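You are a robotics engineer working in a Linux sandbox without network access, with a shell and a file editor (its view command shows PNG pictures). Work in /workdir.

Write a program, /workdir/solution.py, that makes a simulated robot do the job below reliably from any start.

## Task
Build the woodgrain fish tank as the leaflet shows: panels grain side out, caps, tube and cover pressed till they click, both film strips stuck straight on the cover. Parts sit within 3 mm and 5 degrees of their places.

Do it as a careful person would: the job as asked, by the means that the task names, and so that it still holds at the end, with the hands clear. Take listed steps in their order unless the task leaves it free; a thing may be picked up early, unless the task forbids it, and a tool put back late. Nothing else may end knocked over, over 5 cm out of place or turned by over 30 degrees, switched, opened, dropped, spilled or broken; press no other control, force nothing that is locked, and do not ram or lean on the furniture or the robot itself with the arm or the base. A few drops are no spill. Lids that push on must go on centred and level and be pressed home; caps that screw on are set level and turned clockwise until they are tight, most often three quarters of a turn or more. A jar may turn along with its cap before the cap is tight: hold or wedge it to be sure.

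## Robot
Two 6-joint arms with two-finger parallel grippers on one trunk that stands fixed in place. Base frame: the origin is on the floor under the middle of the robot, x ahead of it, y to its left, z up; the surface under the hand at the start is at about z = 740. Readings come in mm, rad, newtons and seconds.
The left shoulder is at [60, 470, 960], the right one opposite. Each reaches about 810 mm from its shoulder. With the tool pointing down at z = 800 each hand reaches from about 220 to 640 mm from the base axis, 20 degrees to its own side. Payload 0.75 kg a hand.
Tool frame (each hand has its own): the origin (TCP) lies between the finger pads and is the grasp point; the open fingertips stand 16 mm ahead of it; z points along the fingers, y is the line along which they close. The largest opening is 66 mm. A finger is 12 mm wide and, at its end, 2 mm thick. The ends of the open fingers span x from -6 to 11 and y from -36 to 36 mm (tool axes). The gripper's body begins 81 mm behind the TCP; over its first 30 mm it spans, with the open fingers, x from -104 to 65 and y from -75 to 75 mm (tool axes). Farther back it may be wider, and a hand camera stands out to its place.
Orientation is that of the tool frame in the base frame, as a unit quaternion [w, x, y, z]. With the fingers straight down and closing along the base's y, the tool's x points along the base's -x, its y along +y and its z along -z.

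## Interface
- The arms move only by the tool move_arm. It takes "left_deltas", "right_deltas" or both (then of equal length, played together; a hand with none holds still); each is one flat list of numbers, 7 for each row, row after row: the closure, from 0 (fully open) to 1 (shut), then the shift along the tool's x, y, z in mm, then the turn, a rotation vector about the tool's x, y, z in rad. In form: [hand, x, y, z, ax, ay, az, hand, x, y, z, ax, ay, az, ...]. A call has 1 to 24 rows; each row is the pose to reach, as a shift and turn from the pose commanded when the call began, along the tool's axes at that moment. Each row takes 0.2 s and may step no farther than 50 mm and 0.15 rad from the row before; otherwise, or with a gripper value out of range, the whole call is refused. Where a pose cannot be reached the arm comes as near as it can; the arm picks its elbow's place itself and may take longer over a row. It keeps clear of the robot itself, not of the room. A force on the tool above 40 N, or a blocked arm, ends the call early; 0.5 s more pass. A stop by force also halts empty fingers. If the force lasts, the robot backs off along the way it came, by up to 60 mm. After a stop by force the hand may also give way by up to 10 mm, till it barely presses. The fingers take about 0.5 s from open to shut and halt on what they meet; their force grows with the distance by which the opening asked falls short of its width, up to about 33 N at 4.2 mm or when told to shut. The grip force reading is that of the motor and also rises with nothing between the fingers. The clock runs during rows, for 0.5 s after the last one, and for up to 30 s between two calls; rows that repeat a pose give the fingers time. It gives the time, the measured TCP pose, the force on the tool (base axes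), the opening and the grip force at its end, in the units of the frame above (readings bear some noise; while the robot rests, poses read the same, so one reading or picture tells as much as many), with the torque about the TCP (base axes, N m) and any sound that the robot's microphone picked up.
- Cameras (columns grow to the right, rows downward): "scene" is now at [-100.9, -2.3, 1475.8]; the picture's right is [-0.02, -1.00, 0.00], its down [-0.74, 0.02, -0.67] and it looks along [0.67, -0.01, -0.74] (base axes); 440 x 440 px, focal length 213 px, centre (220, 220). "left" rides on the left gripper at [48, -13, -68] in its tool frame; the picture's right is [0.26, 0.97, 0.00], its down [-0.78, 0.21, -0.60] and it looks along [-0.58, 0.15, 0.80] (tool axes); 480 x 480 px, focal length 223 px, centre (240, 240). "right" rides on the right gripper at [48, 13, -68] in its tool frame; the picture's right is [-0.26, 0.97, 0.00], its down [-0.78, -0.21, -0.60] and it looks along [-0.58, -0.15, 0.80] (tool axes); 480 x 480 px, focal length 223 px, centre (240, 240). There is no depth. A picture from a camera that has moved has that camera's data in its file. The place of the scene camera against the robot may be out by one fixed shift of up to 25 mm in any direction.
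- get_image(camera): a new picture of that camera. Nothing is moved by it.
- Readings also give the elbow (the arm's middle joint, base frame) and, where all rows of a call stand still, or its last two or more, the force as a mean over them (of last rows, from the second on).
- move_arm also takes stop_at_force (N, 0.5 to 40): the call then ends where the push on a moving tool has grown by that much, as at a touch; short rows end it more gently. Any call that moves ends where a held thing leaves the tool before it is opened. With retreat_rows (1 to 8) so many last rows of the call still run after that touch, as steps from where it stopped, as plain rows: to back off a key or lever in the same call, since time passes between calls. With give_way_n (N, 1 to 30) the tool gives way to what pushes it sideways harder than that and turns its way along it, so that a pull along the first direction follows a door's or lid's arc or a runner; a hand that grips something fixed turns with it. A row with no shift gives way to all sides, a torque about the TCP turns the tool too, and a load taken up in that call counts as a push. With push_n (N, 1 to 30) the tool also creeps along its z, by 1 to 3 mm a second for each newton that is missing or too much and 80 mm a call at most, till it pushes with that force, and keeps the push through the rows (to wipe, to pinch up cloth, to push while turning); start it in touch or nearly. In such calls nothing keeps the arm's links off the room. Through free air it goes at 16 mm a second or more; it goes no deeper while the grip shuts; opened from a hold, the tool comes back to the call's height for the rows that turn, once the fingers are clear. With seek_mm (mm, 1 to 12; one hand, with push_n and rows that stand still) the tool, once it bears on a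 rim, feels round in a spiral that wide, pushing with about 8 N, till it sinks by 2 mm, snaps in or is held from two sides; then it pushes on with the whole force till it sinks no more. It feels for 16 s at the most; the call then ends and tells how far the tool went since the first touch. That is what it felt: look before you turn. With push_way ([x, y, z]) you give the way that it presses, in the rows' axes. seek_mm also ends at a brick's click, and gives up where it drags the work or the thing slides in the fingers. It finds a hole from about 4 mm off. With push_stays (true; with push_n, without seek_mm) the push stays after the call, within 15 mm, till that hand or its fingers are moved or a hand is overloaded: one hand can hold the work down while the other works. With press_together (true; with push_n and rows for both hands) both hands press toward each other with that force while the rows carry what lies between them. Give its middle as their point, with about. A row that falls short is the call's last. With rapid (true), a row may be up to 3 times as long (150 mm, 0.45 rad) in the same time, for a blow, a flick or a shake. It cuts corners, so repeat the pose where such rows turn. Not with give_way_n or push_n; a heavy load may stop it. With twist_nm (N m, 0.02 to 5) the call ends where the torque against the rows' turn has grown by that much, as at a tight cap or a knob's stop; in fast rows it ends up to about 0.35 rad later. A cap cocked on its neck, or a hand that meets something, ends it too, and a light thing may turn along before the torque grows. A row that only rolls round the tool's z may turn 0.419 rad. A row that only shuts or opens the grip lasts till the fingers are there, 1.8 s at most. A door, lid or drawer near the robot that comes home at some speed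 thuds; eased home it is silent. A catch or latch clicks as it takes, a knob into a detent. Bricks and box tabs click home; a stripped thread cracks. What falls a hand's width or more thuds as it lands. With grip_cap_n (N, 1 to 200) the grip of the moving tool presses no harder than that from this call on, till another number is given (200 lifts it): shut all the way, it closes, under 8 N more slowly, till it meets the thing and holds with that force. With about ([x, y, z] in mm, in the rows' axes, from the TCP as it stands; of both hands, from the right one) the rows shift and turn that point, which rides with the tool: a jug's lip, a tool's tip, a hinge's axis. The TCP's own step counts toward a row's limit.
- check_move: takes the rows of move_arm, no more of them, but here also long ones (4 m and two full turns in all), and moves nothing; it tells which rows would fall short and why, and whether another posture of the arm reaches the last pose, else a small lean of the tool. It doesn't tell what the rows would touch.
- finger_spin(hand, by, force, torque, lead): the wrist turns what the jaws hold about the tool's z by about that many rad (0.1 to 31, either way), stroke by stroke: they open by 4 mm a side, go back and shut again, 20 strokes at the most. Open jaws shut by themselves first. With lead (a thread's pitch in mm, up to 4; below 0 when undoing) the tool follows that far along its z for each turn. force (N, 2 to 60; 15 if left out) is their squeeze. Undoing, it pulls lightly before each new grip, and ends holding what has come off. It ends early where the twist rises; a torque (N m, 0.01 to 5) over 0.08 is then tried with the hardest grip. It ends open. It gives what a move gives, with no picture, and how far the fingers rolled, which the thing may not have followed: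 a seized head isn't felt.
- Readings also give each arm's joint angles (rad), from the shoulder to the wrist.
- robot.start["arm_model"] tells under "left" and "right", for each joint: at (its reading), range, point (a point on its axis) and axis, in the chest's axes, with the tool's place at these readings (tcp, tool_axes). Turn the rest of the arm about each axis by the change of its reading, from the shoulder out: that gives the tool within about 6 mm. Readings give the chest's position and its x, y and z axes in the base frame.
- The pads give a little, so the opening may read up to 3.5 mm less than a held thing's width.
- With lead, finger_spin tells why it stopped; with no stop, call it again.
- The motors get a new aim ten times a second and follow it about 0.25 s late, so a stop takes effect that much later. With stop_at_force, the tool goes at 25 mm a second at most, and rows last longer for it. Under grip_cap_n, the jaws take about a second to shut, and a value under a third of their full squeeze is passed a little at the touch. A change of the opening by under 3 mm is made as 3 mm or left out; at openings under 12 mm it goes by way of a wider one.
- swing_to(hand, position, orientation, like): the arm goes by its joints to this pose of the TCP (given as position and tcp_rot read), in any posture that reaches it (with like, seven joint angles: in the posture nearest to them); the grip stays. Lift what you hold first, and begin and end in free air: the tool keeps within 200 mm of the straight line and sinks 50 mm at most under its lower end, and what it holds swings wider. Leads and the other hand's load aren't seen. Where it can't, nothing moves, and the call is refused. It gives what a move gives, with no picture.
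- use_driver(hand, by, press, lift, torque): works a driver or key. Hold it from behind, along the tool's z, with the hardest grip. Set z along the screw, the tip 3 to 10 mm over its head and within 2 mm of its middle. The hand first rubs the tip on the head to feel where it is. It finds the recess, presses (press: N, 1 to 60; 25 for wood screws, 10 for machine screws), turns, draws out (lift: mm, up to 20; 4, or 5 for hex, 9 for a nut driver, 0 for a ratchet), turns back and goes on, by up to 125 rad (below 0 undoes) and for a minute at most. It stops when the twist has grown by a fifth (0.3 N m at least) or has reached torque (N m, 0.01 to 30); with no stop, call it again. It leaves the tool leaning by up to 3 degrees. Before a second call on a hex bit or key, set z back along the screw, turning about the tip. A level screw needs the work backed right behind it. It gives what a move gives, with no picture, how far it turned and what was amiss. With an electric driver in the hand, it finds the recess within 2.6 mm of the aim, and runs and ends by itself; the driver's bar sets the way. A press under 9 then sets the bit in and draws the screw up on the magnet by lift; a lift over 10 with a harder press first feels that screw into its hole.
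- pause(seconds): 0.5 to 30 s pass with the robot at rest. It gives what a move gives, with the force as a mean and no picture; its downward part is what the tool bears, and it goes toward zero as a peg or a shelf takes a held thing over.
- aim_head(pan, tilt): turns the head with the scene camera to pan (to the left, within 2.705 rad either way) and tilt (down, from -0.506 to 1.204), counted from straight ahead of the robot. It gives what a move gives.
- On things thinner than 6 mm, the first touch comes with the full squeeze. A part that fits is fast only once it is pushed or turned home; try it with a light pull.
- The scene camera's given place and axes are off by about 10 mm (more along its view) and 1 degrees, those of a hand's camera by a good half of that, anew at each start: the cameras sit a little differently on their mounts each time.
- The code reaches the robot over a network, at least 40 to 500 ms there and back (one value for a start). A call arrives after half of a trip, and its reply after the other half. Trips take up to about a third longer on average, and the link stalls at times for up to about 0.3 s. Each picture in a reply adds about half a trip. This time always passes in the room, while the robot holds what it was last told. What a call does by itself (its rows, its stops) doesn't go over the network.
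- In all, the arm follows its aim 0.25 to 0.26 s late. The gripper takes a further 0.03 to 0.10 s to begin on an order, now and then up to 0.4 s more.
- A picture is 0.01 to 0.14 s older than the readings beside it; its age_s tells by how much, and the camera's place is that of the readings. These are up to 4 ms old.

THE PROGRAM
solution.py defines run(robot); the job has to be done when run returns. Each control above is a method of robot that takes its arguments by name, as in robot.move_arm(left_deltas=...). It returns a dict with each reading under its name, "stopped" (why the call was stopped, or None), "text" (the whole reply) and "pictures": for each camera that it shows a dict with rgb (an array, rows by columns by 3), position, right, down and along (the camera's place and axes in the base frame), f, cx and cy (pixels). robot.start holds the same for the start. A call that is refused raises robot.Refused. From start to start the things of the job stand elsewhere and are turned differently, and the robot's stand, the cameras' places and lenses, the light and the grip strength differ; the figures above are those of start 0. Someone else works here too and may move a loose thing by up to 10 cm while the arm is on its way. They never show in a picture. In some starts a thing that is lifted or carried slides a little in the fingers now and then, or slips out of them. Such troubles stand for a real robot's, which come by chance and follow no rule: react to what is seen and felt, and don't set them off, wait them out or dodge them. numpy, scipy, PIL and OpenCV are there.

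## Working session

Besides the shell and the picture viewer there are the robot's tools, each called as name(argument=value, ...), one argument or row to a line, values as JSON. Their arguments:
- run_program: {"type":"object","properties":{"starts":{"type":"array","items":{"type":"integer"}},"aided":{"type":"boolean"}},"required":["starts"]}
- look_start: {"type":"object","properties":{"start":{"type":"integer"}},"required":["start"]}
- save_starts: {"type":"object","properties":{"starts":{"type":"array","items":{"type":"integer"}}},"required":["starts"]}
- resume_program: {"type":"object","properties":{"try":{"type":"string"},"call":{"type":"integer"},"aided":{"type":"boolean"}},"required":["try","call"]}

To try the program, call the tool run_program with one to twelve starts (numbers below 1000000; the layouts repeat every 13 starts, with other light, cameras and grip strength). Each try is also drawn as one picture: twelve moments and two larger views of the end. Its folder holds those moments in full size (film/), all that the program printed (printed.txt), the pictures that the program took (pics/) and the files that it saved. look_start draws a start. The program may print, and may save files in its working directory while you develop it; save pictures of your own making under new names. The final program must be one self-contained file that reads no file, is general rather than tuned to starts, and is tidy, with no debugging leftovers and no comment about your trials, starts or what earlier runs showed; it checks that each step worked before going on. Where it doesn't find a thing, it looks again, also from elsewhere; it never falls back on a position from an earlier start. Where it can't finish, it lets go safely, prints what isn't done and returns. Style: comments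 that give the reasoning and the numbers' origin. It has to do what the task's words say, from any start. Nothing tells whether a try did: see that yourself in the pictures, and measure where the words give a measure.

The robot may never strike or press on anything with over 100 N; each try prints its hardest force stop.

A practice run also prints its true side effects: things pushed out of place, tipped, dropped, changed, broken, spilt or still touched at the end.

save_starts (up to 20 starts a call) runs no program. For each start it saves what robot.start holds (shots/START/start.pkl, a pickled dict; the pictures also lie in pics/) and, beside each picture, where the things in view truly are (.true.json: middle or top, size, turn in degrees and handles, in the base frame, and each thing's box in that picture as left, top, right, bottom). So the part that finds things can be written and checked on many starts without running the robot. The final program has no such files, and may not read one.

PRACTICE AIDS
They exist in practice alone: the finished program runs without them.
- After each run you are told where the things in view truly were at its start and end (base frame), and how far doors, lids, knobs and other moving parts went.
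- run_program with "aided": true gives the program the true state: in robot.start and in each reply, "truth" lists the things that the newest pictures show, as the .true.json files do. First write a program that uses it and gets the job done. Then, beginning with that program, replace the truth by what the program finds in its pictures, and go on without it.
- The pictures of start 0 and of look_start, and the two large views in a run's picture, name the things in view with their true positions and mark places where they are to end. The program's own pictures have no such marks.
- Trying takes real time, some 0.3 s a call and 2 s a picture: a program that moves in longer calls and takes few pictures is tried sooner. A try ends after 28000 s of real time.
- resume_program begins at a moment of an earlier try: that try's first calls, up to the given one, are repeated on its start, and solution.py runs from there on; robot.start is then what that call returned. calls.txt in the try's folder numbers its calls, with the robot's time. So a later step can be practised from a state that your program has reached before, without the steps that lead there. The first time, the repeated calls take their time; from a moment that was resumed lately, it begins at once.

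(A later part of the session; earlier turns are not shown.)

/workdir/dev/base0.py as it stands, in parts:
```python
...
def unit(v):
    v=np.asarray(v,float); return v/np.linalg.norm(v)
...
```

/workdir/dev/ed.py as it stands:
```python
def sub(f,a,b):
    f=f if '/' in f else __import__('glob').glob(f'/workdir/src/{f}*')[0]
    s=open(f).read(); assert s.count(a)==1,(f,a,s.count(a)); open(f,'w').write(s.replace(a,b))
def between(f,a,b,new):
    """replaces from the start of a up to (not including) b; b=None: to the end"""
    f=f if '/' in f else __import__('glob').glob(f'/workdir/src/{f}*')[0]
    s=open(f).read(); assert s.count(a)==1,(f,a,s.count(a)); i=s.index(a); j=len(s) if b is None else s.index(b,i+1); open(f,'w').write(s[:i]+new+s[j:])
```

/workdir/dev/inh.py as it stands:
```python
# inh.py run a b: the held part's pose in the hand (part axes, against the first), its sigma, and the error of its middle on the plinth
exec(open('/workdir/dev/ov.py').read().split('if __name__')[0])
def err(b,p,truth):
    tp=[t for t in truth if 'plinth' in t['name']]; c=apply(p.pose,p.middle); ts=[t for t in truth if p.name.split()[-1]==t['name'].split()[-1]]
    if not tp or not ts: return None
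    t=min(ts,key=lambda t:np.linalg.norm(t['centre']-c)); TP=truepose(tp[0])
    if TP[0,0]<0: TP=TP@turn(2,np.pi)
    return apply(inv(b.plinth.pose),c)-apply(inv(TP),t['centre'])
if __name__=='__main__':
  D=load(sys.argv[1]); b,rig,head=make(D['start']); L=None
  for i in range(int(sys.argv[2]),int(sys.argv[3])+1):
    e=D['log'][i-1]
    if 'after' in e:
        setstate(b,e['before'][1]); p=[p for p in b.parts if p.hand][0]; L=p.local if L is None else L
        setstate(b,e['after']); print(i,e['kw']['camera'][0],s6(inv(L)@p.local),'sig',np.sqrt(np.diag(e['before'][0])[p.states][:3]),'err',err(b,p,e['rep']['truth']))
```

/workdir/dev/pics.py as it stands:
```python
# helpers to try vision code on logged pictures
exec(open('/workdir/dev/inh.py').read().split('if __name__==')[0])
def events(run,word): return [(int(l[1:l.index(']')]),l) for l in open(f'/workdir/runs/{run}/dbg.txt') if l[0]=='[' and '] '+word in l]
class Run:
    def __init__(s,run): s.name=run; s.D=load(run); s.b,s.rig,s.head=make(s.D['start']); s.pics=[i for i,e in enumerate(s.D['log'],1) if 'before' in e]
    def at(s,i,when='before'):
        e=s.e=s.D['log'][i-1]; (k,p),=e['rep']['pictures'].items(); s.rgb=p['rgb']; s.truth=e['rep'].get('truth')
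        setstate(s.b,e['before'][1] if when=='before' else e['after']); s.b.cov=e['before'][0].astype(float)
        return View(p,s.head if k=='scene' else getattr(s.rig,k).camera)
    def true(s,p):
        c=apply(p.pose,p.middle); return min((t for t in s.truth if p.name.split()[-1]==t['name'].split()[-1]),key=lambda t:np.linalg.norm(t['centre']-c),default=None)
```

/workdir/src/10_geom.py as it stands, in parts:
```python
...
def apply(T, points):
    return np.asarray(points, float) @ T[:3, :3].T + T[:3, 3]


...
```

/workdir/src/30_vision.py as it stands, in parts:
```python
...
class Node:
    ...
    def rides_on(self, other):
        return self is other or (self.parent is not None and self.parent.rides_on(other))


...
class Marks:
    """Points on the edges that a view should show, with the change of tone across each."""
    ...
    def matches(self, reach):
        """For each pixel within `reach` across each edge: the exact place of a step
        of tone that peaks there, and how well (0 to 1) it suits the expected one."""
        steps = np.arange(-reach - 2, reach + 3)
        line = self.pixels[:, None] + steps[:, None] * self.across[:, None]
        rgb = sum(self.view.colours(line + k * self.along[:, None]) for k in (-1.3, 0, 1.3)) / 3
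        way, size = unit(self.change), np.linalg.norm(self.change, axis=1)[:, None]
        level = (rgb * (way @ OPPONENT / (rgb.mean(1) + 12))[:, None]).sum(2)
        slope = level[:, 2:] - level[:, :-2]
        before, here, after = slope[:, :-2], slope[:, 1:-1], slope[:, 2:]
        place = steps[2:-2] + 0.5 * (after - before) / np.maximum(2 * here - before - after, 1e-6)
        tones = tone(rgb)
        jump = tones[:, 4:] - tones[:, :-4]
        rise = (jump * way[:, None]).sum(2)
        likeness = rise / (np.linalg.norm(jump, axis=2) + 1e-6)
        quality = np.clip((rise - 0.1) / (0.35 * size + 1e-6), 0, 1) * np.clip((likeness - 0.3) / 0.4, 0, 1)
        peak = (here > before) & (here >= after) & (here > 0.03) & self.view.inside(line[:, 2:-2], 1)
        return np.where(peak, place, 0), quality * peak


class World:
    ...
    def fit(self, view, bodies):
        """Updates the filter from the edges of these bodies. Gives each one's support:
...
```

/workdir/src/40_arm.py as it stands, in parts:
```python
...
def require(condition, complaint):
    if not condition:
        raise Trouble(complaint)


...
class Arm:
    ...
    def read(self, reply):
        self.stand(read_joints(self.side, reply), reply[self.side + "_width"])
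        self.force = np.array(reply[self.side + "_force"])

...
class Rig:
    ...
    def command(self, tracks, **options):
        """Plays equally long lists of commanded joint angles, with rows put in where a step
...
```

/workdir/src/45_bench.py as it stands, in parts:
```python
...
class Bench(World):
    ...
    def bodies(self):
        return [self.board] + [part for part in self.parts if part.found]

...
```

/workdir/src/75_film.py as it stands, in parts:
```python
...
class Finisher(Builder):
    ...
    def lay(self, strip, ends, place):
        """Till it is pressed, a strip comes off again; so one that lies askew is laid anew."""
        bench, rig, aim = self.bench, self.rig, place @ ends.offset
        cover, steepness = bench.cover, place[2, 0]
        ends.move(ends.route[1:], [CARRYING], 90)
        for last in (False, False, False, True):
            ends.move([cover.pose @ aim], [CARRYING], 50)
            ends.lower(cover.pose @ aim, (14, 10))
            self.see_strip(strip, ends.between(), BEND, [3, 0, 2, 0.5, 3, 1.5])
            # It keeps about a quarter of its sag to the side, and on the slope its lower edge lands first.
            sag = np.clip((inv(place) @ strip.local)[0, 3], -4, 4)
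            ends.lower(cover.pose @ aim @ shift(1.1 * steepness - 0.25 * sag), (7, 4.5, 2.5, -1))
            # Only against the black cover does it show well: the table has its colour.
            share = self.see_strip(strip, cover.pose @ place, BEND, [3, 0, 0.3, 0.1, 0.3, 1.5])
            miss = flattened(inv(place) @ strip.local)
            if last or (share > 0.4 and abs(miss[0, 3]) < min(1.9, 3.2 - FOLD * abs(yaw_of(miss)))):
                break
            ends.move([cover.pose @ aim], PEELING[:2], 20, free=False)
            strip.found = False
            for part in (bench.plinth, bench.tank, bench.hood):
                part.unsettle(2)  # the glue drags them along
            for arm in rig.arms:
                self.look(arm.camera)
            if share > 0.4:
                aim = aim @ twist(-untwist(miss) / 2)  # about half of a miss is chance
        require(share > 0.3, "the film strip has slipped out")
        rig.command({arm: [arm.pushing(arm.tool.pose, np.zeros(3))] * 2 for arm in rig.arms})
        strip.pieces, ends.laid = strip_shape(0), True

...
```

```bash
cd /workdir && cat dev/ed.py && cat > /tmp/e1.py <<'EOF'
exec(open('/workdir/dev/ed.py').read())
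sub('30','''        way, size = unit(self.change), np.linalg.norm(self.change, axis=1)[:, None]
''','''        # A blown-out surface has lost its hue. There the step in brightness has to do, if it is a plain one.
        glare = np.clip((rgb[:, np.abs(steps) < 4].max((1, 2)) - 235) / 15, 0, 1) * (np.abs(self.change[:, 0]) > 0.4)
        change = self.change * (1 - np.outer(glare, [0, 1, 1]))
        way, size = unit(change), np.linalg.norm(change, axis=1)[:, None]
''')
EOF
python /tmp/e1.py && cat > dev/glare2.py <<'EOF'
# glare2.py runs..: all looks, matcher of the last backup against the present one
exec(open('/workdir/dev/pics.py').read())
import tarfile,textwrap
new=Marks.matches
src=tarfile.open('/workdir/bak/17.tgz').extractfile('src/30_vision.py').read().decode()
ns=dict(globals()); exec(src,ns); old=ns['Marks'].matches
for run in sys.argv[1:]:
    R=Run(run); b=R.b; acc=collections.defaultdict(list); end=([i for i,l in events(run,'=====') if 'film' in l] or [1e9])[0]
    for i in [i for i in R.pics if i<end][::2]:
        res=[]
        for f in (old,new):
            Marks.matches=f; v=R.at(i); b.random=np.random.default_rng(0)
            for p in b.parts: p.seated=p is not b.plinth and p.rides_on(b.plinth)
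            s=b.fit(v,[f for a in R.rig.arms for f in a.fingers]+b.bodies()); res.append((s,{p:apply(p.pose,p.middle) for p in b.parts}))
        for p in res[0][0]:
            (a,n),(c,m)=res[0][0][p],res[1][0][p]
            if n>15: acc[p.name].append((a,c,np.linalg.norm(res[0][1][p]-res[1][1][p]) if p in res[0][1] else 0))
    print(run,*[f'{k} {np.mean(x,0)[0]:.2f}>{np.mean(x,0)[1]:.2f} worse{sum(q[1]<q[0]-.1 for q in x)} better{sum(q[1]>q[0]+.1 for q in x)} d{np.max(x,0)[2]:.1f};' for k,x in acc.items()],flush=True)
EOF
(timeout 550 python dev/glare2.py 042_start152 037_start108 > /tmp/g1.txt 2>&1 &) ; timeout 550 python dev/glare2.py 037_start106 042_start154; cat /tmp/g1.txt
```

```text
def sub(f,a,b):
    f=f if '/' in f else __import__('glob').glob(f'/workdir/src/{f}*')[0]
    s=open(f).read(); assert s.count(a)==1,(f,a,s.count(a)); open(f,'w').write(s.replace(a,b))
def between(f,a,b,new):
    """replaces from the start of a up to (not including) b; b=None: to the end"""
    f=f if '/' in f else __import__('glob').glob(f'/workdir/src/{f}*')[0]
    s=open(f).read(); assert s.count(a)==1,(f,a,s.count(a)); i=s.index(a); j=len(s) if b is None else s.index(b,i+1); open(f,'w').write(s[:i]+new+s[j:])
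037_start106 board 0.98>0.98 worse0 better0 d0.0; long panel 0.83>0.83 worse1 better0 d0.3; film strip 0.90>0.91 worse0 better1 d0.3; finger 0.89>0.90 worse0 better0 d0.0; plinth 0.88>0.88 worse0 better0 d0.3; tube 0.87>0.82 worse2 better0 d0.6; short panel 0.87>0.87 worse0 better0 d0.4; hood 0.91>0.90 worse0 better0 d0.6; cover 0.99>0.99 worse0 better0 d0.1; tank 0.91>0.91 worse0 better0 d0.1; cap 0.87>0.84 worse4 better0 d0.2;
042_start154 board 0.98>0.98 worse0 better0 d0.0; long panel 0.91>0.91 worse0 better1 d0.1; film strip 0.94>0.94 worse0 better0 d0.1; finger 0.91>0.91 worse0 better0 d0.0; plinth 0.88>0.88 worse0 better0 d0.1; short panel 0.94>0.94 worse0 better0 d0.1; tube 0.82>0.83 worse0 better1 d0.2; hood 0.91>0.91 worse0 better0 d0.1; cover 0.98>0.98 worse0 better0 d0.0; tank 0.95>0.95 worse0 better0 d0.4; cap 0.89>0.90 worse0 better1 d0.1;
042_start152 board 0.98>0.98 worse0 better0 d0.0; long panel 0.85>0.85 worse1 better1 d1.8; finger 0.91>0.90 worse2 better0 d0.0; plinth 0.93>0.92 worse0 better0 d1.9; film strip 0.89>0.89 worse0 better0 d1.8; tube 0.80>0.77 worse3 better0 d1.9; short panel 0.83>0.83 worse0 better1 d0.2; hood 0.91>0.91 worse0 better0 d0.7; cover 0.99>0.99 worse0 better0 d0.1; tank 0.94>0.94 worse0 better0 d0.1; cap 0.87>0.86 worse3 better2 d0.6;
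```

```bash
cd /workdir && cat src/70_build.py src/80_job.py
```

```text
# ----------------------------------------------------------------------------
# Fitting parts into their seats
# ----------------------------------------------------------------------------

# A part's place: its pose on the host, the way in (poses against that one), the height
# under which it counts as entered, and whether it has to be pressed till it clicks.
Seat = collections.namedtuple("Seat", "host pose way entered clicks")

HOME = 4.5  # a part that is home may still look up to so high above its place
SEATED = [0.8, 0.8, 0.4, 0.3, 0.3, 0.5]  # its play there, in mm and degrees


def straight_way(first, last):
    return [shift(z=first), shift(z=last)]


def tilted_way(length, entry, lead):
    """For a part with 1 mm of play lengthwise, too little to hit: one end goes in ahead and short
    of its stop, is pushed up to that, and so leaves all the play to the other end."""
    tilt = turn(0, -lead / length)
    return [shift(0, -2.5, entry + 6 + lead / 2) @ tilt, shift(0, -2.5, entry + lead / 5) @ tilt,
            shift(0, 2, entry - lead / 6) @ tilt, shift(0, 1.5, entry - lead)]


def height(part, seat):
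    """How far the part's highest end is above its place."""
    return (apply(part.pose, part.skin) - apply(seat.host.pose @ seat.pose, part.skin))[:, 2].max()


def beside(part, seat):
    """Whether the part's foot has gone past its seat on the outside; a panel's would then be 7 mm off."""
    foot = part.skin[part.skin[:, 2] < part.skin[:, 2].min() + 1]
    return np.linalg.norm((apply(part.pose, foot) - apply(seat.host.pose @ seat.pose, foot))[:, :2], axis=1).max() > 4.5


def distance(part, seat):
    return np.linalg.norm(apply(part.pose, part.middle) - apply(seat.host.pose @ seat.pose, part.middle))


def taken(seat, parts):
    return any(part.seated and distance(part, seat) < 14 for part in parts)


class Builder(Handler):
    def stations(self):
        """Places to which the plinth can be slid, with their costs: first where it is, then the best ones.

        The arms reach it best near the robot, but from under 25 mm behind the board's middle, or over 40 mm
        aside, it leaves no room at the film's ends. Turned a little, it offers one of them its far side."""
        bench, plinth = self.bench, self.bench.plinth
        room, rim = Room(standing(bench, plinth)), plinth.skin[plinth.skin[:, 2] > 7]
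        best, weights = bench.board.pose @ shift(32, -12), np.array([1, 0.6, 0, 0, 0, 120]) / 15
        yield np.linalg.norm(untwist(inv(best) @ plinth.pose) * weights) - 1.5, plinth.pose
        grid = np.array(list(itertools.product(range(-16, 65, 8), range(-60, 85, 12), [0], [0], [0], np.arange(-12, 13, 4) * DEG)))
        costs = np.linalg.norm(grid * weights, axis=1)
        for k in costs.argsort():
            way = untwist(inv(plinth.pose) @ best @ twist(grid[k]))
            if all(room.admits(plinth.pose @ twist(way * share), rim, 5 * share) for share in np.linspace(1, 0.2, 9)):
                yield costs[k], best @ twist(grid[k])

    def best_station(self, efforts):
        """The one, if any, where these efforts are least, even if a slide ends 5 mm and 2 degrees off."""
        bench, plinth = self.bench, self.bench.plinth

        def total_at(station, most):
            saved, total = bench.save(), 0
            plinth.local = inv(plinth.parent.pose) @ station
            try:
                for total in itertools.accumulate(efforts(), np.hypot):
                    if total >= most:
                        break
            except Trouble:
                total = most
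            bench.restore(saved)
            return min(total, most)

        best, least = None, np.inf
        for index, (cost, station) in enumerate(self.stations()):
            if cost + 1.5 >= least:  # the efforts hardly ever come to less
                break
            if total_at(station, least - cost) < least - cost:
                misses = np.array([[x, y, 0, 0, 0, 0.4 * DEG * x * y] for x in (-1, 1) for y in (-1, 1)]) * (5 if index else 2)
                cost += np.mean([total_at(station @ twist(miss), 10) for miss in misses])
                best, least = (station, cost) if cost < least else (best, least)
        return best

    def shift_plinth(self, goal):
        """It trails behind the corner by which it is dragged, so each pull takes the one that is farthest out.
        Once the tank is in, only the caps can be gripped; it swings freely round those, so the pulls are short."""
        require(goal is not None, "no hand can take it there")
        bench, plinth = self.bench, self.bench.plinth
        handles = [plinth] + [part for part in bench.panels + bench.caps if part.seated]
        for near_enough in (4, 10, 12, 12):
            way = untwist(inv(plinth.pose) @ goal)
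            far = np.linalg.norm(way * [1, 1, 0, 0, 0, 120])
            if far < near_enough:
                return
            way *= min(15 / far, 1) if bench.tank.seated else 1
            hands = [(arm, grasp._replace(pose=pose, penalty=grasp.penalty + 2 * part.small - lead / 8))
                     for arm in self.rig.arms if not arm.held for part in handles for grasp in part.grasps
                     for pose in [inv(plinth.pose) @ part.pose @ grasp.pose]
                     for lead in [np.linalg.norm((goal - plinth.pose) @ pose[:, 3])]]
            room = Room(standing(bench))
            here = Holds(plinth, hands, [plinth.pose], room)
            options = (leg for share in (1, 0.5) for leg in legs(here, Holds(plinth, hands, [plinth.pose @ twist(way * share)], room)))
            leg = next(options, None)
            require(leg, "no hand can take hold of the plinth")
            self.slide(plinth, leg)

    def goals(self, part, seat):
        pose = seat.host.pose @ seat.pose
        return [pose @ spin for spin in turned(np.eye(4), 0, 360, 15)] if part.small else [pose]

    def effort(self, part, seat):
        """The cost of the best hold that takes the part to its seat; dearer if it has to be gripped anew on the way."""
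        hands, room = [(arm, grasp) for arm in self.rig.arms for grasp in part.grasps], Room(standing(self.bench, part))

        def cost(starts, goals):
            return next((leg.cost / 2 for leg in legs(starts, goals)), np.inf)

        if part.hand or part.parent is seat.host:
            there = Holds(part, hands, self.goals(part, seat)[:1], room)
            return cost(there, there)
        here, there = Holds(part, hands, [part.pose], room), Holds(part, hands, self.goals(part, seat), room)
        return min(cost(here, there), 3 + max(cost(here, here), cost(there, there)))

    def efforts_ahead(self):
        """Plays the steps that are left through on the model."""
        loose = [part for part in self.bench.parts if not part.seated]
        for _, parts, seat in steps(self.bench):
            if not taken(seat, parts):
                part = next(part for part in parts if part in loose)
                if len(parts) > 1 or not part.found:  # then it isn't known where the part will come from
                    part.put(seat.host, seat.pose, SEATED)
                yield self.effort(part, seat)
                part.put(seat.host, seat.pose, SEATED)
                loose.remove(part)

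    def best_route(self, parts, seat):
        parts = [part for part in parts if part.hand or np.isfinite(self.effort(part, seat))]
        for regrip in (False, True):
            routes = {part: plan_route(part, self.goals(part, seat), self.rig.arms, regrip) for part in parts}
            if any(routes.values()):
                return min((option for option in routes.items() if option[1]), key=lambda option: sum(leg.cost for leg in option[1]))
        return None, None

    def advance(self, parts, seat):
        """Takes the next step that brings one of the parts toward the seat. Tells whether it is in."""
        if taken(seat, parts):
            return True
        self.take_stock(seat.host, *parts)
        loose = [part for part in parts if part.found and not part.seated]
        require(loose and seat.host.found, "a part isn't in sight")
        # A part that is in a hand or on the seat goes before its likes.
        loose = [part for part in loose if part.hand] or [part for part in loose if distance(part, seat) < 14] or loose
        if seat.clicks and distance(loose[0], seat) < 6 and not loose[0].hand and not loose[0].balked:
            return self.press_home(loose[0], seat)
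        part, route = self.best_route(loose, seat)
        if not route:
            self.shift_plinth(self.best_station(lambda: [min(self.effort(part, seat) for part in loose)]))
            part, route = self.best_route(loose, seat)
        for arm in self.rig.arms:
            if arm.held and (not route or arm.held.balked >= (1 if arm.held.stands else 2)):
                return self.give_up_grip(arm)
        if not route and loose[0] in self.bench.panels:  # one that lies flat may have to change hands twice
            part, route = loose[0], plan_pass(loose[0], self.rig.arms)
        require(route, "no hand can take it there")
        leg = route[0]
        if not part.hand:
            self.pick(part, leg.arm, leg.grasp)
        elif len(route) == 1:
            self.insert(leg.arm, seat._replace(pose=inv(seat.host.pose) @ leg.goal))
        elif part.stands:
            self.set_down(leg.arm, leg.goal)
        else:
            self.hand_over(*route)
        return False

    def persist(self, step, *args):
        """Repeats a step till it says that it is done, mending troubles on the way."""
        troubles = []
        for _ in range(30):
            try:
                if step(*args):
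                    return
            except (Trouble, self.robot.Refused, np.linalg.LinAlgError) as trouble:
                troubles.append(str(trouble))
                self.recover()
                require(troubles.count(troubles[-1]) < 6, troubles[-1])
        raise Trouble("it gets no farther")

    def push(self, arm, force, pose=None, offsets=((0, 0),) * 3):
        """Bears down at the present height, where the hand is or at offsets from a pose."""
        pose = arm.tool.pose if pose is None else pose
        drop = (apply(arm.tool.pose, TIP) - apply(pose, TIP))[2]
        self.rig.command({arm: [arm.pushing(shift(x, y, drop) @ pose, -force * EZ) for x, y in offsets]})

    def ease(self, arm):
        """Takes the push off, but for a trace that keeps the arm from springing back up."""
        self.push(arm, 0.15)

    def press(self, arm, most):
        """Pushes ever harder till something clicks or the fingers slip."""
        clicks, start = self.rig.clicks, arm.tool.pose
        for force in range(8, most + 1, 4):
            self.push(arm, force, start)
            if self.rig.clicks > clicks or np.linalg.norm(apply(arm.tool.pose, TIP) - apply(start, TIP)) > 3.5:
                break

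    def press_home(self, part, seat):
        """Presses on top of a part that sits in its seat. By the task it clicks at 25 N
        at the latest; the joints' friction may take 10 N more."""
        hands = [(arm, grasp) for arm in self.rig.arms for grasp in part.presses]
        holds, clicks = Holds(part, hands, [part.pose], Room(standing(self.bench, part))), self.rig.clicks
        for leg in itertools.islice(legs(holds, holds), 1):
            shifts = self.approach(part, leg.arm, leg.grasp._replace(pose=shift(z=4) @ leg.grasp.pose))
            self.rig.follow({leg.arm: leg.arm.line(part.pose @ leg.grasp.pose)}, 15, free=False)
            self.push(leg.arm, 3)
            if self.rig.clicks == clicks:
                self.press(leg.arm, 36)
            self.ease(leg.arm)
            self.bench.plinth.unsettle(1.5)
            if self.rig.clicks > clicks:
                part.seated = True
                part.put(seat.host, seat.pose, SEATED)
            self.withdraw(leg.arm, shifts)
            self.look(leg.arm.camera)
        part.balked += not part.seated
        require(part.seated, f"the {part.name} won't click")
        return True

    def rub(self, arm, seat, at_least):
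        """Circles ever wider round the aim under a light push, till a part that stands on its seat's rim drops
        in. The soft arm takes up most of these circles; the part goes round by a millimetre or two."""
        angles = np.linspace(0, 2.5 * np.pi, 13)
        aim, clicks = seat.host.pose @ seat.pose @ inv(arm.held.local), self.rig.clicks
        for count in range(1, 6):
            self.push(arm, 4, aim, 1.2 * count * np.c_[np.cos(angles), np.sin(angles)])
            self.push(arm, 6)
            if self.rig.clicks > clicks or (count >= at_least and height(arm.held, seat) < seat.entered):
                break

    def insert(self, arm, seat):
        part, rig, clicks = arm.held, self.rig, self.rig.clicks
        shallow = seat.entered < HOME  # too much so to see whether the part has entered

        def tool(offset):
            return seat.host.pose @ seat.pose @ offset @ inv(part.local)

        def clicked():
            return seat.clicks and rig.clicks > clicks

        def lower_than(limit):
            part.unsettle(1)
            self.bench.plinth.unsettle(1.5)
            self.look(camera)
            return clicked() or (height(part, seat) < limit and not beside(part, seat))

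        self.make_way_for(arm)
        self.travel(arm, arm.solve(tool(shift(z=part.rise))))
        self.look(arm.camera)
        camera = self.watch(arm, part, seat.host, seat.host.pose @ seat.pose)
        self.look(camera)
        # Where it catches, it is tried again about a millimetre off the aim.
        for attempt, mm in enumerate((0, 0.3, 0.8)):
            self.reach(arm, tool(seat.way[0]), 40, tries=1)
            self.look(arm.camera)
            self.look(camera)
            require(seat.host.found, "the work has been moved")
            require(arm.feels(arm.grasp), f"the {part.name} has slipped out")
            if not Room(standing(self.bench), 0).admits_arm(arm, arm.solve(tool(shift(z=2))), arm.width):
                part.balked += 1
                raise Trouble(f"the {part.name} has turned in the fingers")
            aside = shift(*self.bench.random.normal(0, mm, 2))
            rig.follow({arm: arm.line(*(tool(aside @ pose) for pose in seat.way[1:]))}, 15, free=False)
            if not lower_than(seat.entered) or (shallow and not clicked()):
                if seat.entered > 10:
                    continue  # rubbed, a panel, the tank or the tube would only swing round between the pads
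                self.rub(arm, seat, shallow * (3 + attempt))
                if not lower_than(max(seat.entered, HOME)):
                    continue
            if seat.way[-1][2, 3] > 5:
                rig.follow({arm: arm.line(tool(shift(z=1)))}, 30, free=False)
            self.push(arm, 3)
            if seat.clicks and not clicked():
                self.press(arm, 24 if part.small else 28)  # as much as the grip bears
            if clicked() or (lower_than(HOME) and not (shallow and seat.clicks and attempt < 2)):
                break
        else:
            part.unsettle(3)
            part.balked += 1
            raise Trouble(f"the {part.name} won't go home")
        self.ease(arm)
        part.seated = clicked() or not seat.clicks
        self.let_go(arm, seat.host, seat.pose, SEATED)
        part.seated |= clicked()
        if not part.seated:
            part.doubt([0, 0, 1.5, 2, 2, 0])
        self.bench.plinth.unsettle(1.5)
        self.look(camera)


def steps(bench):
    """The leaflet's steps 2 to 8: what is to be done, the parts that can serve, and the seat."""
    plinth, (x, y) = bench.plinth, POSTS[0]
    for name, parts, yaw, out in (("back", bench.panels[2:], 180, x), ("front", bench.panels[2:], 0, x),
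                                  ("right", bench.panels[:2], 90, y), ("left", bench.panels[:2], -90, y)):
        way = tilted_way(np.ptp(parts[0].skin[:, 1]), 40, 12)
        yield f"the {name} panel", parts, Seat(plinth, turn(2, yaw * DEG) @ shift(-out, 0, FLOOR), way, 37, False)
    for name, post in zip(("back left", "back right", "front left", "front right"), POSTS):
        yield f"the {name} cap", bench.caps, Seat(plinth, shift(*post, POST_TOP), straight_way(16, 2.5), 5, True)
    way = tilted_way(200, 40, 12)
    yield "the tank", [bench.tank], Seat(plinth, shift(z=FLOOR), [shift(z=14) @ way[0], *way], 37, False)
    yield "the hood", [bench.hood], Seat(bench.tank, shift(z=115), straight_way(12, -0.5), 2.7, False)
    yield "the tube", [bench.tube], Seat(bench.hood, shift(LAMP, 0, 20), tilted_way(136, 19, 9), 16, True)
    yield "the cover", [bench.cover], Seat(bench.hood, shift(PADS, 0, 9), straight_way(28, 0), 3, True)


# ----------------------------------------------------------------------------
# The job
# ----------------------------------------------------------------------------

class Worker(Finisher):
    def prepare(self):
        """Puts the plinth where the hands can do all that is left. If there is no such place, each step finds its own."""
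        self.take_stock(*self.bench.parts)
        require(self.bench.plinth.found, "the plinth isn't in sight")
        station = self.best_station(self.efforts_ahead)
        if station is not None:
            self.shift_plinth(station)
        return True

    def retire(self, arm):
        """Sets down what the hand still holds, and takes it out of the way."""
        if arm.held:
            self.put_aside(arm)
        self.stand_aside(arm)
        return True


def run(robot):
    worker = Worker(robot)
    todo = [("finding the kit", worker.get_bearings), ("the plinth", worker.prepare)]
    for name, parts, seat in steps(worker.bench):
        if worker.bench.tank in parts:  # once that is in, only the round caps are left to drag the plinth by
            todo.append(("making room for the film", worker.prepare))
        todo.append((name, worker.advance, parts, seat))
    todo += [(f"{doing} the film strip on the {name}", step, place) for name, place in FILM_PLACES.items()
             for doing, step in (("laying", worker.lay_film), ("pressing", worker.press_film))]
    try:
        while todo:
            worker.persist(*todo[0][1:])
            del todo[0]
        print("The fish tank is built.")
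    except Trouble as trouble:
        print(f"Gave up: {trouble}. Not done: {', '.join(name for name, *_ in todo)}.")
    for arm in worker.rig.arms:
        try:
            worker.persist(worker.retire, arm)
        except Trouble as trouble:
            print(f"The {arm.side} hand isn't put away: {trouble}.")
```

```bash
cd /workdir && cat src/65_handle.py src/55_plan.py
```

```text
# ----------------------------------------------------------------------------
# Taking, passing and setting down
# ----------------------------------------------------------------------------

class Handler(Scout):
    def reach(self, arm, pose, speed=70.0, within=1.5, tries=3):
        """A straight move through free air, repeated while the readings show it to be off."""
        for _ in range(tries):
            require(self.rig.follow({arm: arm.line(pose)}, speed), "stopped on the way")
            if np.linalg.norm(untwist(inv(pose) @ arm.tool.pose) * [1, 1, 1, 80, 80, 80]) < within:
                break

    def clasp(self, arm, part, grasp):
        """Shuts the fingers. They centre the part and turn its faces to theirs."""
        self.rig.grip({arm: 0.0})
        if not arm.feels(grasp):
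            self.rig.grip({arm: grasp.opening})
            return False
        off = untwist(shift(*-TIP) @ inv(arm.tool.pose) @ part.pose @ grasp.pose @ shift(*TIP))
        local = shift(*TIP) @ twist(off * [1, 0, 1, 0, 1, 0]) @ shift(*-TIP) @ inv(grasp.pose)
        part.put(arm.tool, local, [1.5, 0.5, 1.5, 1, 2, 1], inv(local) @ shift(*TIP))
        arm.held, arm.grasp, part.balked = part, grasp, 0
        return True

    def approach(self, part, arm, grasp):
        """Brings the open hand over the part, looks closely, and goes down round it."""
        def way():
            require(part.found, f"the {part.name} has been moved")
            if part.hand:
                return [-part.rise * (part.pose @ grasp.pose)[:3, 2]]
            shifts = way_out(arm, part, part.pose, grasp, Room(standing(self.bench, part), 0.3))
            require(shifts, f"no room round the {part.name}")
            return shifts

        if not part.hand:
            self.make_way_for(arm)
        part.tire_of(grasp)
        for _ in range(2):
            hover = shift(*way()[-1]) @ part.pose @ grasp.pose
            self.travel_to_look(arm, arm.solve(hover), grasp.opening)
            share, _ = self.look(arm.camera).supports[part]
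            if part.small and grasp.width and share < 0.8 and not part.inspected:
                self.inspect(part, arm)
                raise Trouble(f"the {part.name} needed a closer look")
            shifts = way()
            if np.linalg.norm(hover[:3, 3] - shifts[-1] - (part.pose @ grasp.pose)[:3, 3]) < 6:
                break
        self.rig.grip({arm: grasp.opening})
        for step in shifts[-2::-1]:
            self.reach(arm, shift(*step) @ part.pose @ grasp.pose)
        self.reach(arm, part.pose @ grasp.pose)
        return shifts

    def withdraw(self, arm, shifts):
        start = arm.tool.pose
        for step in shifts:
            # Fingers that come off a dome which had spread them stop as if they had dropped it.
            if not self.rig.follow({arm: arm.line(shift(*step) @ start)}, 70):
                require(not arm.held, "stopped on the way")
                self.reach(arm, shift(*step) @ start, tries=1)

    def pick(self, part, arm, grasp):
        shifts = self.approach(part, arm, grasp)
        if grasp.sink:
            self.rig.follow({arm: arm.line(shift(z=-grasp.sink) @ part.pose @ grasp.pose)}, 15, free=False)
        gripped, part.inspected = self.clasp(arm, part, grasp), False
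        for other in self.bench.panels:
            if part in self.bench.panels and other.parent is self.bench.rack:
                other.doubt([2.5, 0.5, 0, 0, 1.5, 0.5])  # shutting on one panel, the fingers may shove the whole rack
        self.withdraw(arm, shifts)
        require(gripped, f"missed the {part.name}")
        self.look(arm.camera)

    def let_go(self, arm, parent, local, sigmas):
        """Opens the hand, which leaves the part at about that pose on the parent, and takes it away upward."""
        part, arm.held = arm.held, None
        self.rig.grip({arm: arm.grasp.opening})
        part.put(parent, local, sigmas, inv(local) @ shift(*local[:3, 3]))
        self.withdraw(arm, [45 * EZ])

    def set_down(self, arm, goal, fall=0):
        part, board = arm.held, self.bench.board
        self.make_way_for(arm)
        self.travel(arm, arm.solve(shift(z=part.rise) @ goal @ inv(part.local)))
        self.look(arm.camera)
        self.reach(arm, shift(z=6) @ goal @ inv(part.local))
        self.rig.follow({arm: arm.line(shift(z=-1.5) @ goal @ inv(part.local))}, 20, free=False)
        doubt = 3 if part.stands else 7
        self.let_go(arm, board, inv(board.pose) @ shift(z=-fall) @ goal, [doubt, doubt, 0.5, 0.3, 0.3, 3])
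        self.look(arm.camera)

    def put_aside(self, arm):
        """Sets a part down wherever there is room. If it has slid up the fingers, so that
        their tips stick out under it, it is let go that much higher."""
        spots = [pose for spot in free_spots(arm.held, Room(standing(self.bench))) for pose in spot]
        for fall in (0, 4, 8, 16) if spots else ():
            route = plan_route(arm.held, shift(z=fall) @ spots, [arm], False)
            if route:
                return self.set_down(arm, route[0].goal, fall)
        raise Trouble(f"no place to set down the {arm.held.name}")

    def hand_over(self, first, second):
        giver, taker, part = first.arm, second.arm, first.arm.held
        self.make_way_for(giver)
        self.travel(giver, giver.solve(first.goal @ inv(part.local)))
        self.approach(part, taker, second.grasp)
        if self.clasp(taker, part, second.grasp):
            giver.held = None
            self.rig.grip({giver: giver.grasp.opening})
            part.unsettle(2)
        empty = giver if taker.held else taker
        self.withdraw(empty, [-part.rise * empty.tool.pose[:3, 2]])
        require(taker.held, f"the other hand missed the {part.name}")
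        self.stand_aside(giver)

    def give_up_grip(self, arm):
        """Frees a hand so that it can take its part anew. A panel goes to the other
        hand; the tube is laid on the board, where its ends can be seen."""
        route = plan_pass(arm.held, self.rig.arms) if arm.held in self.bench.panels else None
        return self.hand_over(*route) if route else self.put_aside(arm)

    def slide(self, part, leg):
        """Drags a thing that is too heavy to lift by a corner."""
        arm, board = leg.arm, self.bench.board
        shifts = self.approach(part, arm, leg.grasp)
        if not self.clasp(arm, part, leg.grasp):
            self.withdraw(arm, shifts)
            raise Trouble(f"missed the {part.name}")
        start, level = arm.tool.pose, board.pose @ flattened(inv(board.pose) @ part.pose)
        goal = shift(z=1) @ leg.goal @ inv(level) @ start
        # The drag bends the soft arm by about 2 mm.
        self.rig.follow({arm: arm.line(shift(*2 * unit((goal - start)[:2, 3])) @ goal)}, 40, free=False)
        self.let_go(arm, board, flattened(inv(board.pose) @ arm.tool.pose @ inv(start) @ level), [8, 8, 0.3, 0.1, 0.1, 5])
        self.travel_to_look(arm, self.lookout(arm, 1))
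        self.look(arm.camera)

    def recover(self):
        """After a trouble: notes what has slipped out, and lifts the hands into free air."""
        for arm in self.rig.arms:
            if arm.held and not arm.feels(arm.grasp):
                part, arm.held = arm.held, None
                part.hand_to(self.bench.board)
                part.mark(False)
                self.rig.grip({arm: arm.grasp.opening})
            room, lifted = Room(standing(self.bench)), shift(z=55) @ arm.tool.pose
            free = room.admits_arm(arm, arm.tool.angles, arm.width, 25) and (not arm.held or room.admits(arm.held.pose, arm.held.skin, 10))
            if not free and np.isfinite(arm.strain(arm.solve(lifted))):
                self.rig.follow({arm: arm.line(lifted)}, 50, free=False)
        for arm in self.rig.arms:
            if not arm.held:
                with contextlib.suppress(Trouble):
                    self.stand_aside(arm)

    def watch(self, arm, part, host, goal):
        """Brings the other hand's camera to where it best sees the part go to its goal."""
        other, focus = self.rig.other(arm), apply(part.pose, part.middle) - 15 * EZ
        limbs = Room(arm.pieces(arm.tool.angles, OPEN) + arm.pieces(arm.solve(goal @ inv(part.local)), OPEN))
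        # To keep clear of itself, the robot bends a hand's way aside when the other is within about 45 mm.
        for gap in (50, 25):
            clear = (q for q in viewpoints(other, self.room(other), focus, 300) if limbs.admits_arm(other, q, OPEN, gap))
            options = list(itertools.islice(clear, 30))
            if len(options) > 8:
                break
        require(options, "no place to look from")
        self.travel_to_look(other, best_viewpoint(other, options, part, host, self.lenses[other]))
        return other.camera


# ----------------------------------------------------------------------------
# Planning: clear ways, good viewpoints, and which hand takes a part how.
# ----------------------------------------------------------------------------

class Room:
    """All that stands in a hand's way, as (piece, pose) pairs. A plan once made is checked
    with less `care`, so that a millimetre's correction doesn't overthrow it."""

    def __init__(self, placed, care=1.0):
        self.care = care
        corners = [apply(T, piece.points) for piece, T in placed]
        self.low, self.high = np.array([c.min(0) for c in corners]), np.array([c.max(0) for c in corners])
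        self.planes = [np.c_[piece.normals, piece.offsets] @ inv(T) for piece, T in placed]

    def admits(self, pose, points, margins):
        points = apply(pose, points)
        margins = np.broadcast_to(margins, len(points))
        low, high = points - margins[:, None], points + margins[:, None]
        for k in np.flatnonzero(((self.low < high.max(0)) & (self.high > low.min(0))).all(1)):
            near = ((self.low[k] < high) & (self.high[k] > low)).all(1)
            if ((points[near] @ self.planes[k][:, :3].T + self.planes[k][:, 3]).max(1) < margins[near]).any():
                return False
        return True

    def admits_arm(self, arm, angles, opening, extra=0.0):
        points, margins = arm.cloud(angles, opening)
        return np.isfinite(arm.strain(angles)) and self.admits(arm.pose_at(angles), points, self.care * margins + extra)

    def crowds(self, arm, angles, opening):
        """Whether the hand has less than 2.5 times the room that it needs."""
        points, margins = arm.cloud(angles, opening)
        return not self.admits(arm.pose_at(angles), points, margins + 1.5 * np.minimum(margins, 6))


def standing(bench, without=None):
    """The pieces of all that no hand carries."""
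    return [(piece, pose) for body in bench.solids() if not body.hand and not body.rides_on(without)
            for pose in [body.pose] for piece in body.pieces]


def carried(bench, arm):
    return [(piece, body.pose) for body in bench.solids() if body.hand is arm.tool for piece in body.pieces]


def clear_path(arm, goal, room, spare):
    """The shortest of a few paths up, over and down, by the joints, that keeps clear; else a detour.

    The margin grows to `spare` with the distance from the ends, as the arm cuts corners on its way."""
    def lifts(q):
        tucked = np.where([0, 1, 1, 0, 0, 0], PARK, q)
        straight = [arm.eased(arm.solve(shift(-z / 5, 0, z) @ arm.pose_at(q))) for z in (25, 80, 140) if arm.held]
        return [q, *straight, q - [0, 0.1, 0, 0, 0, 0], q - [0, 0.25, 0, 0, 0, 0], (q + tucked) / 2, tucked]

    def length(corners):
        """A load is also kept low, as it would tumble if it slipped out high up."""
        top = max(arm.pose_at(q)[2, 3] for q in corners) if arm.held else 0
        return np.linalg.norm(np.diff(corners, axis=0) * [1, 1, 0.6, 0.3, 0.3, 0.2], axis=1).sum() + top / 150

    def passes(q, margin):
        points, margins = arm.cloud(q, arm.width)
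        pose = arm.pose_at(q)
        return room.admits(pose, points, margins + margin) and (
            not arm.held or room.admits(pose @ arm.held.local, arm.held.skin, margin))

    def detours(q):
        options = q + arm.tool.world.random.normal(size=(40, 6)) * 0.25 - [0.1, 0.1, 0, 0, 0, 0]
        return itertools.islice((q for q in options if np.isfinite(arm.strain(q)) and passes(q, spare)), 12)

    def candidates():
        yield from sorted(([start, a, b, goal] for a in lifts(start) for b in lifts(goal)), key=length)
        yield from ([start, a, lifts(a)[-1], lifts(goal)[-1], goal] for a in detours(start))
        yield from ([start, lifts(start)[-1], lifts(b)[-1], b, goal] for b in detours(goal))

    start = arm.tool.angles
    for corners in candidates():
        fine = np.vstack([np.linspace(a, b, 8) for a, b in zip(corners, corners[1:])])
        places = np.r_[0, np.cumsum(strides(arm.side, fine))]
        ticks = np.linspace(0, places[-1], int(places[-1] / 15) + 2)[1:]
        path = resample(fine, places, ticks)
        margins = np.minimum(0.2 * np.minimum(ticks, places[-1] - ticks), spare)
        if all(passes(path[i], margins[i]) for i in np.argsort(-margins)[:-1]):
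            return list(path)
    return None


def uncertainty(part, other, cov):
    """How unsure the part's place on another thing is, in mm, in the worst direction at its ends."""
    ends = apply(part.pose, [part.skin.min(0), part.skin.max(0)])
    gain = part.gain() - other.gain()
    G = np.vstack([gain[:3] + np.cross(gain[3:].T, end).T for end in ends])
    return np.sqrt(np.linalg.eigvalsh(G @ cov @ G.T)[-1] / 2)


def viewpoints(arm, room, focus, farthest):
    """Joint angles, drawn at random, at which the arm's camera has a point in view."""
    count = 4000
    draw = functools.partial(arm.tool.world.random.uniform, size=count)
    poses = np.tile(np.eye(4), (count, 1, 1))
    poses[:, :3, :3] = Rotation.from_euler("ZYX", np.c_[draw(-3.2, 3.2), draw(2.2, 3.6), draw(-0.7, 0.7)]).as_matrix()
    # The fingers leave the upper half of the picture free.
    spots = unit(np.c_[draw(-0.3, 0.3), draw(-0.6, 0), np.ones(count)]) * draw(130, farthest)[:, None]
    poses[:, :3, 3] = focus - np.einsum("nij,nj->ni", poses[:, :3, :3], apply(arm.camera.local, spots))
    options = arm.solve(poses)
    return (q for q in options[arm.strain(options) < 1] if room.admits_arm(arm, q, OPEN, 25))


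def best_viewpoint(arm, options, part, other, lens):
    """The joint angles at which the arm's camera tells most about where the part is on the other thing."""
    bench = part.world

    def doubt_left(angles):
        saved, joints, width = bench.save(), arm.tool.joints, arm.width
        arm.stand(arm.reading_for(angles), OPEN)
        # The picture has to show both, not lean on what is thought to be known of either.
        for body in (part, bench.plinth):
            body.doubt([3, 3, 2, 0.5, 0.5, 1])
        marks = bench.marks(lens, [body for body in bench.bodies() if body is part or body.rides_on(bench.plinth)])
        H = marks.slopes()[marks.sure] / 1.2
        left = uncertainty(part, other, np.linalg.solve(np.eye(len(bench.cov)) + bench.cov @ (H.T @ H), bench.cov))
        arm.stand(joints, width)
        bench.restore(saved)
        return left

    return min(options, key=doubt_left)


def way_out(arm, part, pose, grasp, room):
    """Shifts that take the hand, with or without the part, from a grasp into free air:
    straight up or, for a small part under something, out from under it first."""
    tool = pose @ grasp.pose
    if not (part.stands or room.admits_arm(arm, arm.solve(tool), grasp.width)):
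        return None  # open fingers may straddle a peg that they meet once they are shut on a panel
    back = -30 * unit(tool[:3, 2] * [1, 1, 0]) + 2 * EZ
    for shifts in [[part.rise * EZ]] + [[back, back + part.rise * EZ]] * int(part.small):
        steps = [shift(*s) for a, b in zip([2 * EZ * bool(part.hand)] + shifts, shifts) for s in np.linspace(a, b, 4)]
        if (all(room.admits_arm(arm, arm.solve(step @ tool), grasp.opening + 2 * room.care) for step in steps)
                and not (part.small and not all(room.admits(step @ pose, part.middle[None], 7) for step in steps[1:]))):
            return shifts
    return None


class Holds:
    """The ways to hold a part at some poses, with their costs. Reach is worked out for all
    at once; whether there is room for the hand, only for those that come into question."""

    def __init__(self, part, hands, poses, room):
        self.part, self.hands, self.poses, self.room, self.extras = part, hands, poses, room, {}
        self.strains = np.tile([grasp.penalty / 2 for _, grasp in hands], (len(poses), 1))
        for arm in {arm for arm, _ in hands}:
            own = [k for k, hand in enumerate(hands) if hand[0] is arm]
            tools = np.array(poses)[:, None] @ np.array([hands[k][1].pose for k in own])
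            self.strains[:, own] += np.maximum(*(arm.strain(arm.solve(shift(z=z) @ tools)) for z in (0, part.rise)))
        self.costs = self.strains.copy()

    def confirm(self, i, k):
        """Looks into the room round a hold. Tells whether its cost stands."""
        (arm, grasp), pose, part = self.hands[k], self.poses[i], self.part
        key = arm, (pose @ grasp.pose).round(2).tobytes()
        if key not in self.extras:
            opening = grasp.opening if part.stands else grasp.width
            crowded = not part.small and self.room.crowds(arm, arm.solve(pose @ grasp.pose), opening)
            self.extras[key] = 1.5 * crowded if way_out(arm, part, pose, grasp, self.room) else np.inf
        cost, self.costs[i, k] = self.costs[i, k], self.strains[i, k] + self.extras[key]
        return cost == self.costs[i, k]


# One hand's carrying of a part to a pose.
Leg = collections.namedtuple("Leg", "cost arm grasp start goal")


def overhang(grasp):
    """How far out toward the part's +y end the palm stands."""
    return grasp.pose[1, 3] - 100 * grasp.pose[1, 2]


def legs(starts, goals, end=0):
    """The possible legs between two sets of holds, the cheapest first. With an `end`
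    (1 or -1), only those that leave the other end of the part free."""
    unused = np.array([np.inf if end * overhang(grasp) < -25 else 0.0 for _, grasp in starts.hands])
    while True:
        costs = starts.costs.min(0) + goals.costs.min(0) + unused
        k = costs.argmin()
        i, j = starts.costs[:, k].argmin(), goals.costs[:, k].argmin()
        if np.isinf(costs[k]):
            return
        if starts.confirm(i, k) and goals.confirm(j, k):
            unused[k] = np.inf
            yield Leg(costs[k], *starts.hands[k], starts.poses[i], goals.poses[j])


def free_spots(part, room):
    """Places on the board, with room round them, where a part can be set down to be gripped anew."""
    for x, y in itertools.product(range(-120, 121, 40), range(-360, 361, 40)):
        spot = part.world.board.pose @ shift(x, y, -part.skin[:, 2].min())
        if not part.small:
            poses = [spot @ pose for pose in turned(np.eye(4), 0, 360, 30)]
            yield from ([pose] for pose in poses if room.admits(pose @ shift(z=9), part.skin, 8))
        elif abs(y) < 210 and room.admits(spot, [[0, 0, 23]], 22):
            if part.hand or part.pose[2, 2] < 0.5:
                yield from ([spot @ rest] for rest in part.rests[1:])
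            yield [spot @ pose for pose in turned(np.eye(4), 0, 360, 15)]


def meeting_spots():
    """Poses in the air between the arms at which one hand may pass a part to the other."""
    for y, yaw, roll in itertools.product((-80, 80), range(0, 360, 30), (0, -45, 45)):
        yield [shift(380, y, 950) @ turn(2, yaw * DEG) @ turn(1, roll * DEG)]


def hands_pass(first, second, rise):
    """Whether the taking hand can come in beside the giving one, and that one then draw back."""
    def angles(leg, back):
        return leg.arm.solve(first.goal @ leg.grasp.pose @ shift(z=-back))

    return np.isfinite(first.arm.strain(angles(first, rise))) and all(
        Room(first.arm.pieces(angles(first, a), first.grasp.opening)).admits_arm(second.arm, angles(second, b), 40, 20)
        for a, b in ((0, 0), (0, rise), (rise, 0)))


def plan_route(part, goals, arms, regrip, last_hands=None):
    """The best single leg from where the part is to one of the goals; with `regrip`, the best two."""
    room, any_hands = Room(standing(part.world, part), 0.3 if part.hand else 1), list(itertools.product(arms, part.grasps))
    first_hands = [(arm, arm.grasp._replace(pose=inv(part.local))) for arm in arms if arm.held is part] or any_hands
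    here = Holds(part, first_hands, [part.pose], room)
    if part.hand:
        here.costs[:], here.confirm = 0, lambda i, k: True
    if not regrip:
        return list(itertools.islice(legs(here, Holds(part, first_hands, goals, room)), 1))

    there, routes = Holds(part, last_hands or any_hands, goals, room), []
    spots, ends, tries = (free_spots(part, room), [0], 1) if part.stands else (meeting_spots(), [1, -1], 18 if part.hand else 6)
    for spot, end in itertools.product(spots, ends):
        seconds = list(itertools.islice(legs(Holds(part, there.hands, spot[:1], room), there, end), tries))
        firsts = itertools.islice(legs(here, Holds(part, first_hands, spot, room), -end), tries) if seconds else []
        routes += [[a, b] for a in firsts for b in seconds
                   if part.stands or (a.arm is not b.arm and hands_pass(a, b, part.rise))]
    return min(routes, key=lambda route: route[0].cost + route[1].cost, default=None)


def plan_pass(panel, arms):
    """The two legs by which a panel gets to the other hand. That one keeps its palm well out over an end,
    so that there is room to pass it back. Given the choice, each hand takes the end that it needs at the
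    short panels' seats: with the grain toward the robot, that is the end on the other hand's side."""
    hands = [(arm, grasp) for arm in arms for grasp in panel.grasps
             if abs(overhang(grasp)) > 78 and (panel.hand or overhang(grasp) * SIDE[arm.side] < 0)]
    return plan_route(panel, sum(meeting_spots(), []), arms, True, hands)
```

```bash
cd /workdir && cat > /tmp/e2.py <<'EOF'
exec(open('/workdir/dev/ed.py').read())
between('30','        # A blown-out surface has lost its hue.','        change = self.change *','''        # Where the grain is blown out against something dark, its orange is lost and the step in brightness has to do.
        glare = np.clip((rgb[:, np.abs(steps) < 4].max((1, 2)) - 235) / 15, 0, 1) * (self.change[:, :2].prod(1) > 0.3)
''')
sub('75','''        require(share > 0.3, "the film strip has slipped out")
        rig.command(''','''        rig.command(''')
EOF
python /tmp/e2.py; for r in 150 153; do grep -n "TROUBLE\|=====\|put_aside\|insert\|plan_route" runs/042_start$r/dbg.txt | tail -32 | cut -c1-170; echo; done; (timeout 500 python dev/glare2.py 042_start152 > /tmp/g1.txt 2>&1 &) ; timeout 500 python dev/glare2.py 037_start106; cat /tmp/g1.txt
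```

```text
501:[534] TROUBLE no place to set down the tube
502:[534] put_aside right
503:[534] plan_route tube  
504:[534] plan_route tube  
505:[534] plan_route tube  
506:[534] plan_route tube  
507:[534] TROUBLE no place to set down the tube
508:[534] put_aside right
509:[534] plan_route tube  
510:[534] plan_route tube  
511:[534] plan_route tube  
512:[534] plan_route tube  
513:[534] TROUBLE no place to set down the tube
514:[534] put_aside right
515:[534] plan_route tube  
516:[534] plan_route tube  
517:[534] plan_route tube  
518:[534] plan_route tube  
519:[534] TROUBLE no place to set down the tube
520:[534] put_aside right
521:[534] plan_route tube  
522:[534] plan_route tube  
523:[534] plan_route tube  
524:[534] plan_route tube  
525:[534] TROUBLE no place to set down the tube
526:[534] put_aside right
527:[534] plan_route tube  
528:[534] plan_route tube  
529:[534] plan_route tube  
530:[534] plan_route tube  
531:[534] TROUBLE no place to set down the tube
532:[534] TROUBLE no place to set down the tube

483:[499] TROUBLE no place to set down the tube
484:[499] put_aside right
485:[499] plan_route tube  
486:[499] plan_route tube  
487:[499] plan_route tube  
488:[499] plan_route tube  
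489:[499] TROUBLE no place to set down the tube
490:[499] put_aside right
491:[499] plan_route tube  
492:[499] plan_route tube  
493:[499] plan_route tube  
494:[499] plan_route tube  
495:[499] TROUBLE no place to set down the tube
496:[499] put_aside right
497:[499] plan_route tube  
498:[499] plan_route tube  
499:[499] plan_route tube  
500:[499] plan_route tube  
501:[499] TROUBLE no place to set down the tube
502:[499] put_aside right
503:[499] plan_route tube  
504:[499] plan_route tube  
505:[499] plan_route tube  
506:[499] plan_route tube  
507:[499] TROUBLE no place to set down the tube
508:[499] put_aside right
509:[499] plan_route tube  
510:[499] plan_route tube  
511:[499] plan_route tube  
512:[499] plan_route tube  
513:[499] TROUBLE no place to set down the tube
514:[499] TROUBLE no place to set down the tube

037_start106 board 0.98>0.98 worse0 better0 d0.0; long panel 0.83>0.83 worse0 better0 d0.2; film strip 0.90>0.90 worse0 better1 d0.2; finger 0.89>0.90 worse0 better0 d0.0; plinth 0.88>0.88 worse0 better1 d0.2; tube 0.87>0.87 worse0 better0 d0.2; short panel 0.87>0.87 worse0 better0 d0.1; hood 0.91>0.91 worse0 better0 d0.6; cover 0.99>0.99 worse0 better0 d0.0; tank 0.91>0.91 worse0 better0 d0.0; cap 0.87>0.88 worse0 better0 d0.2;
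```

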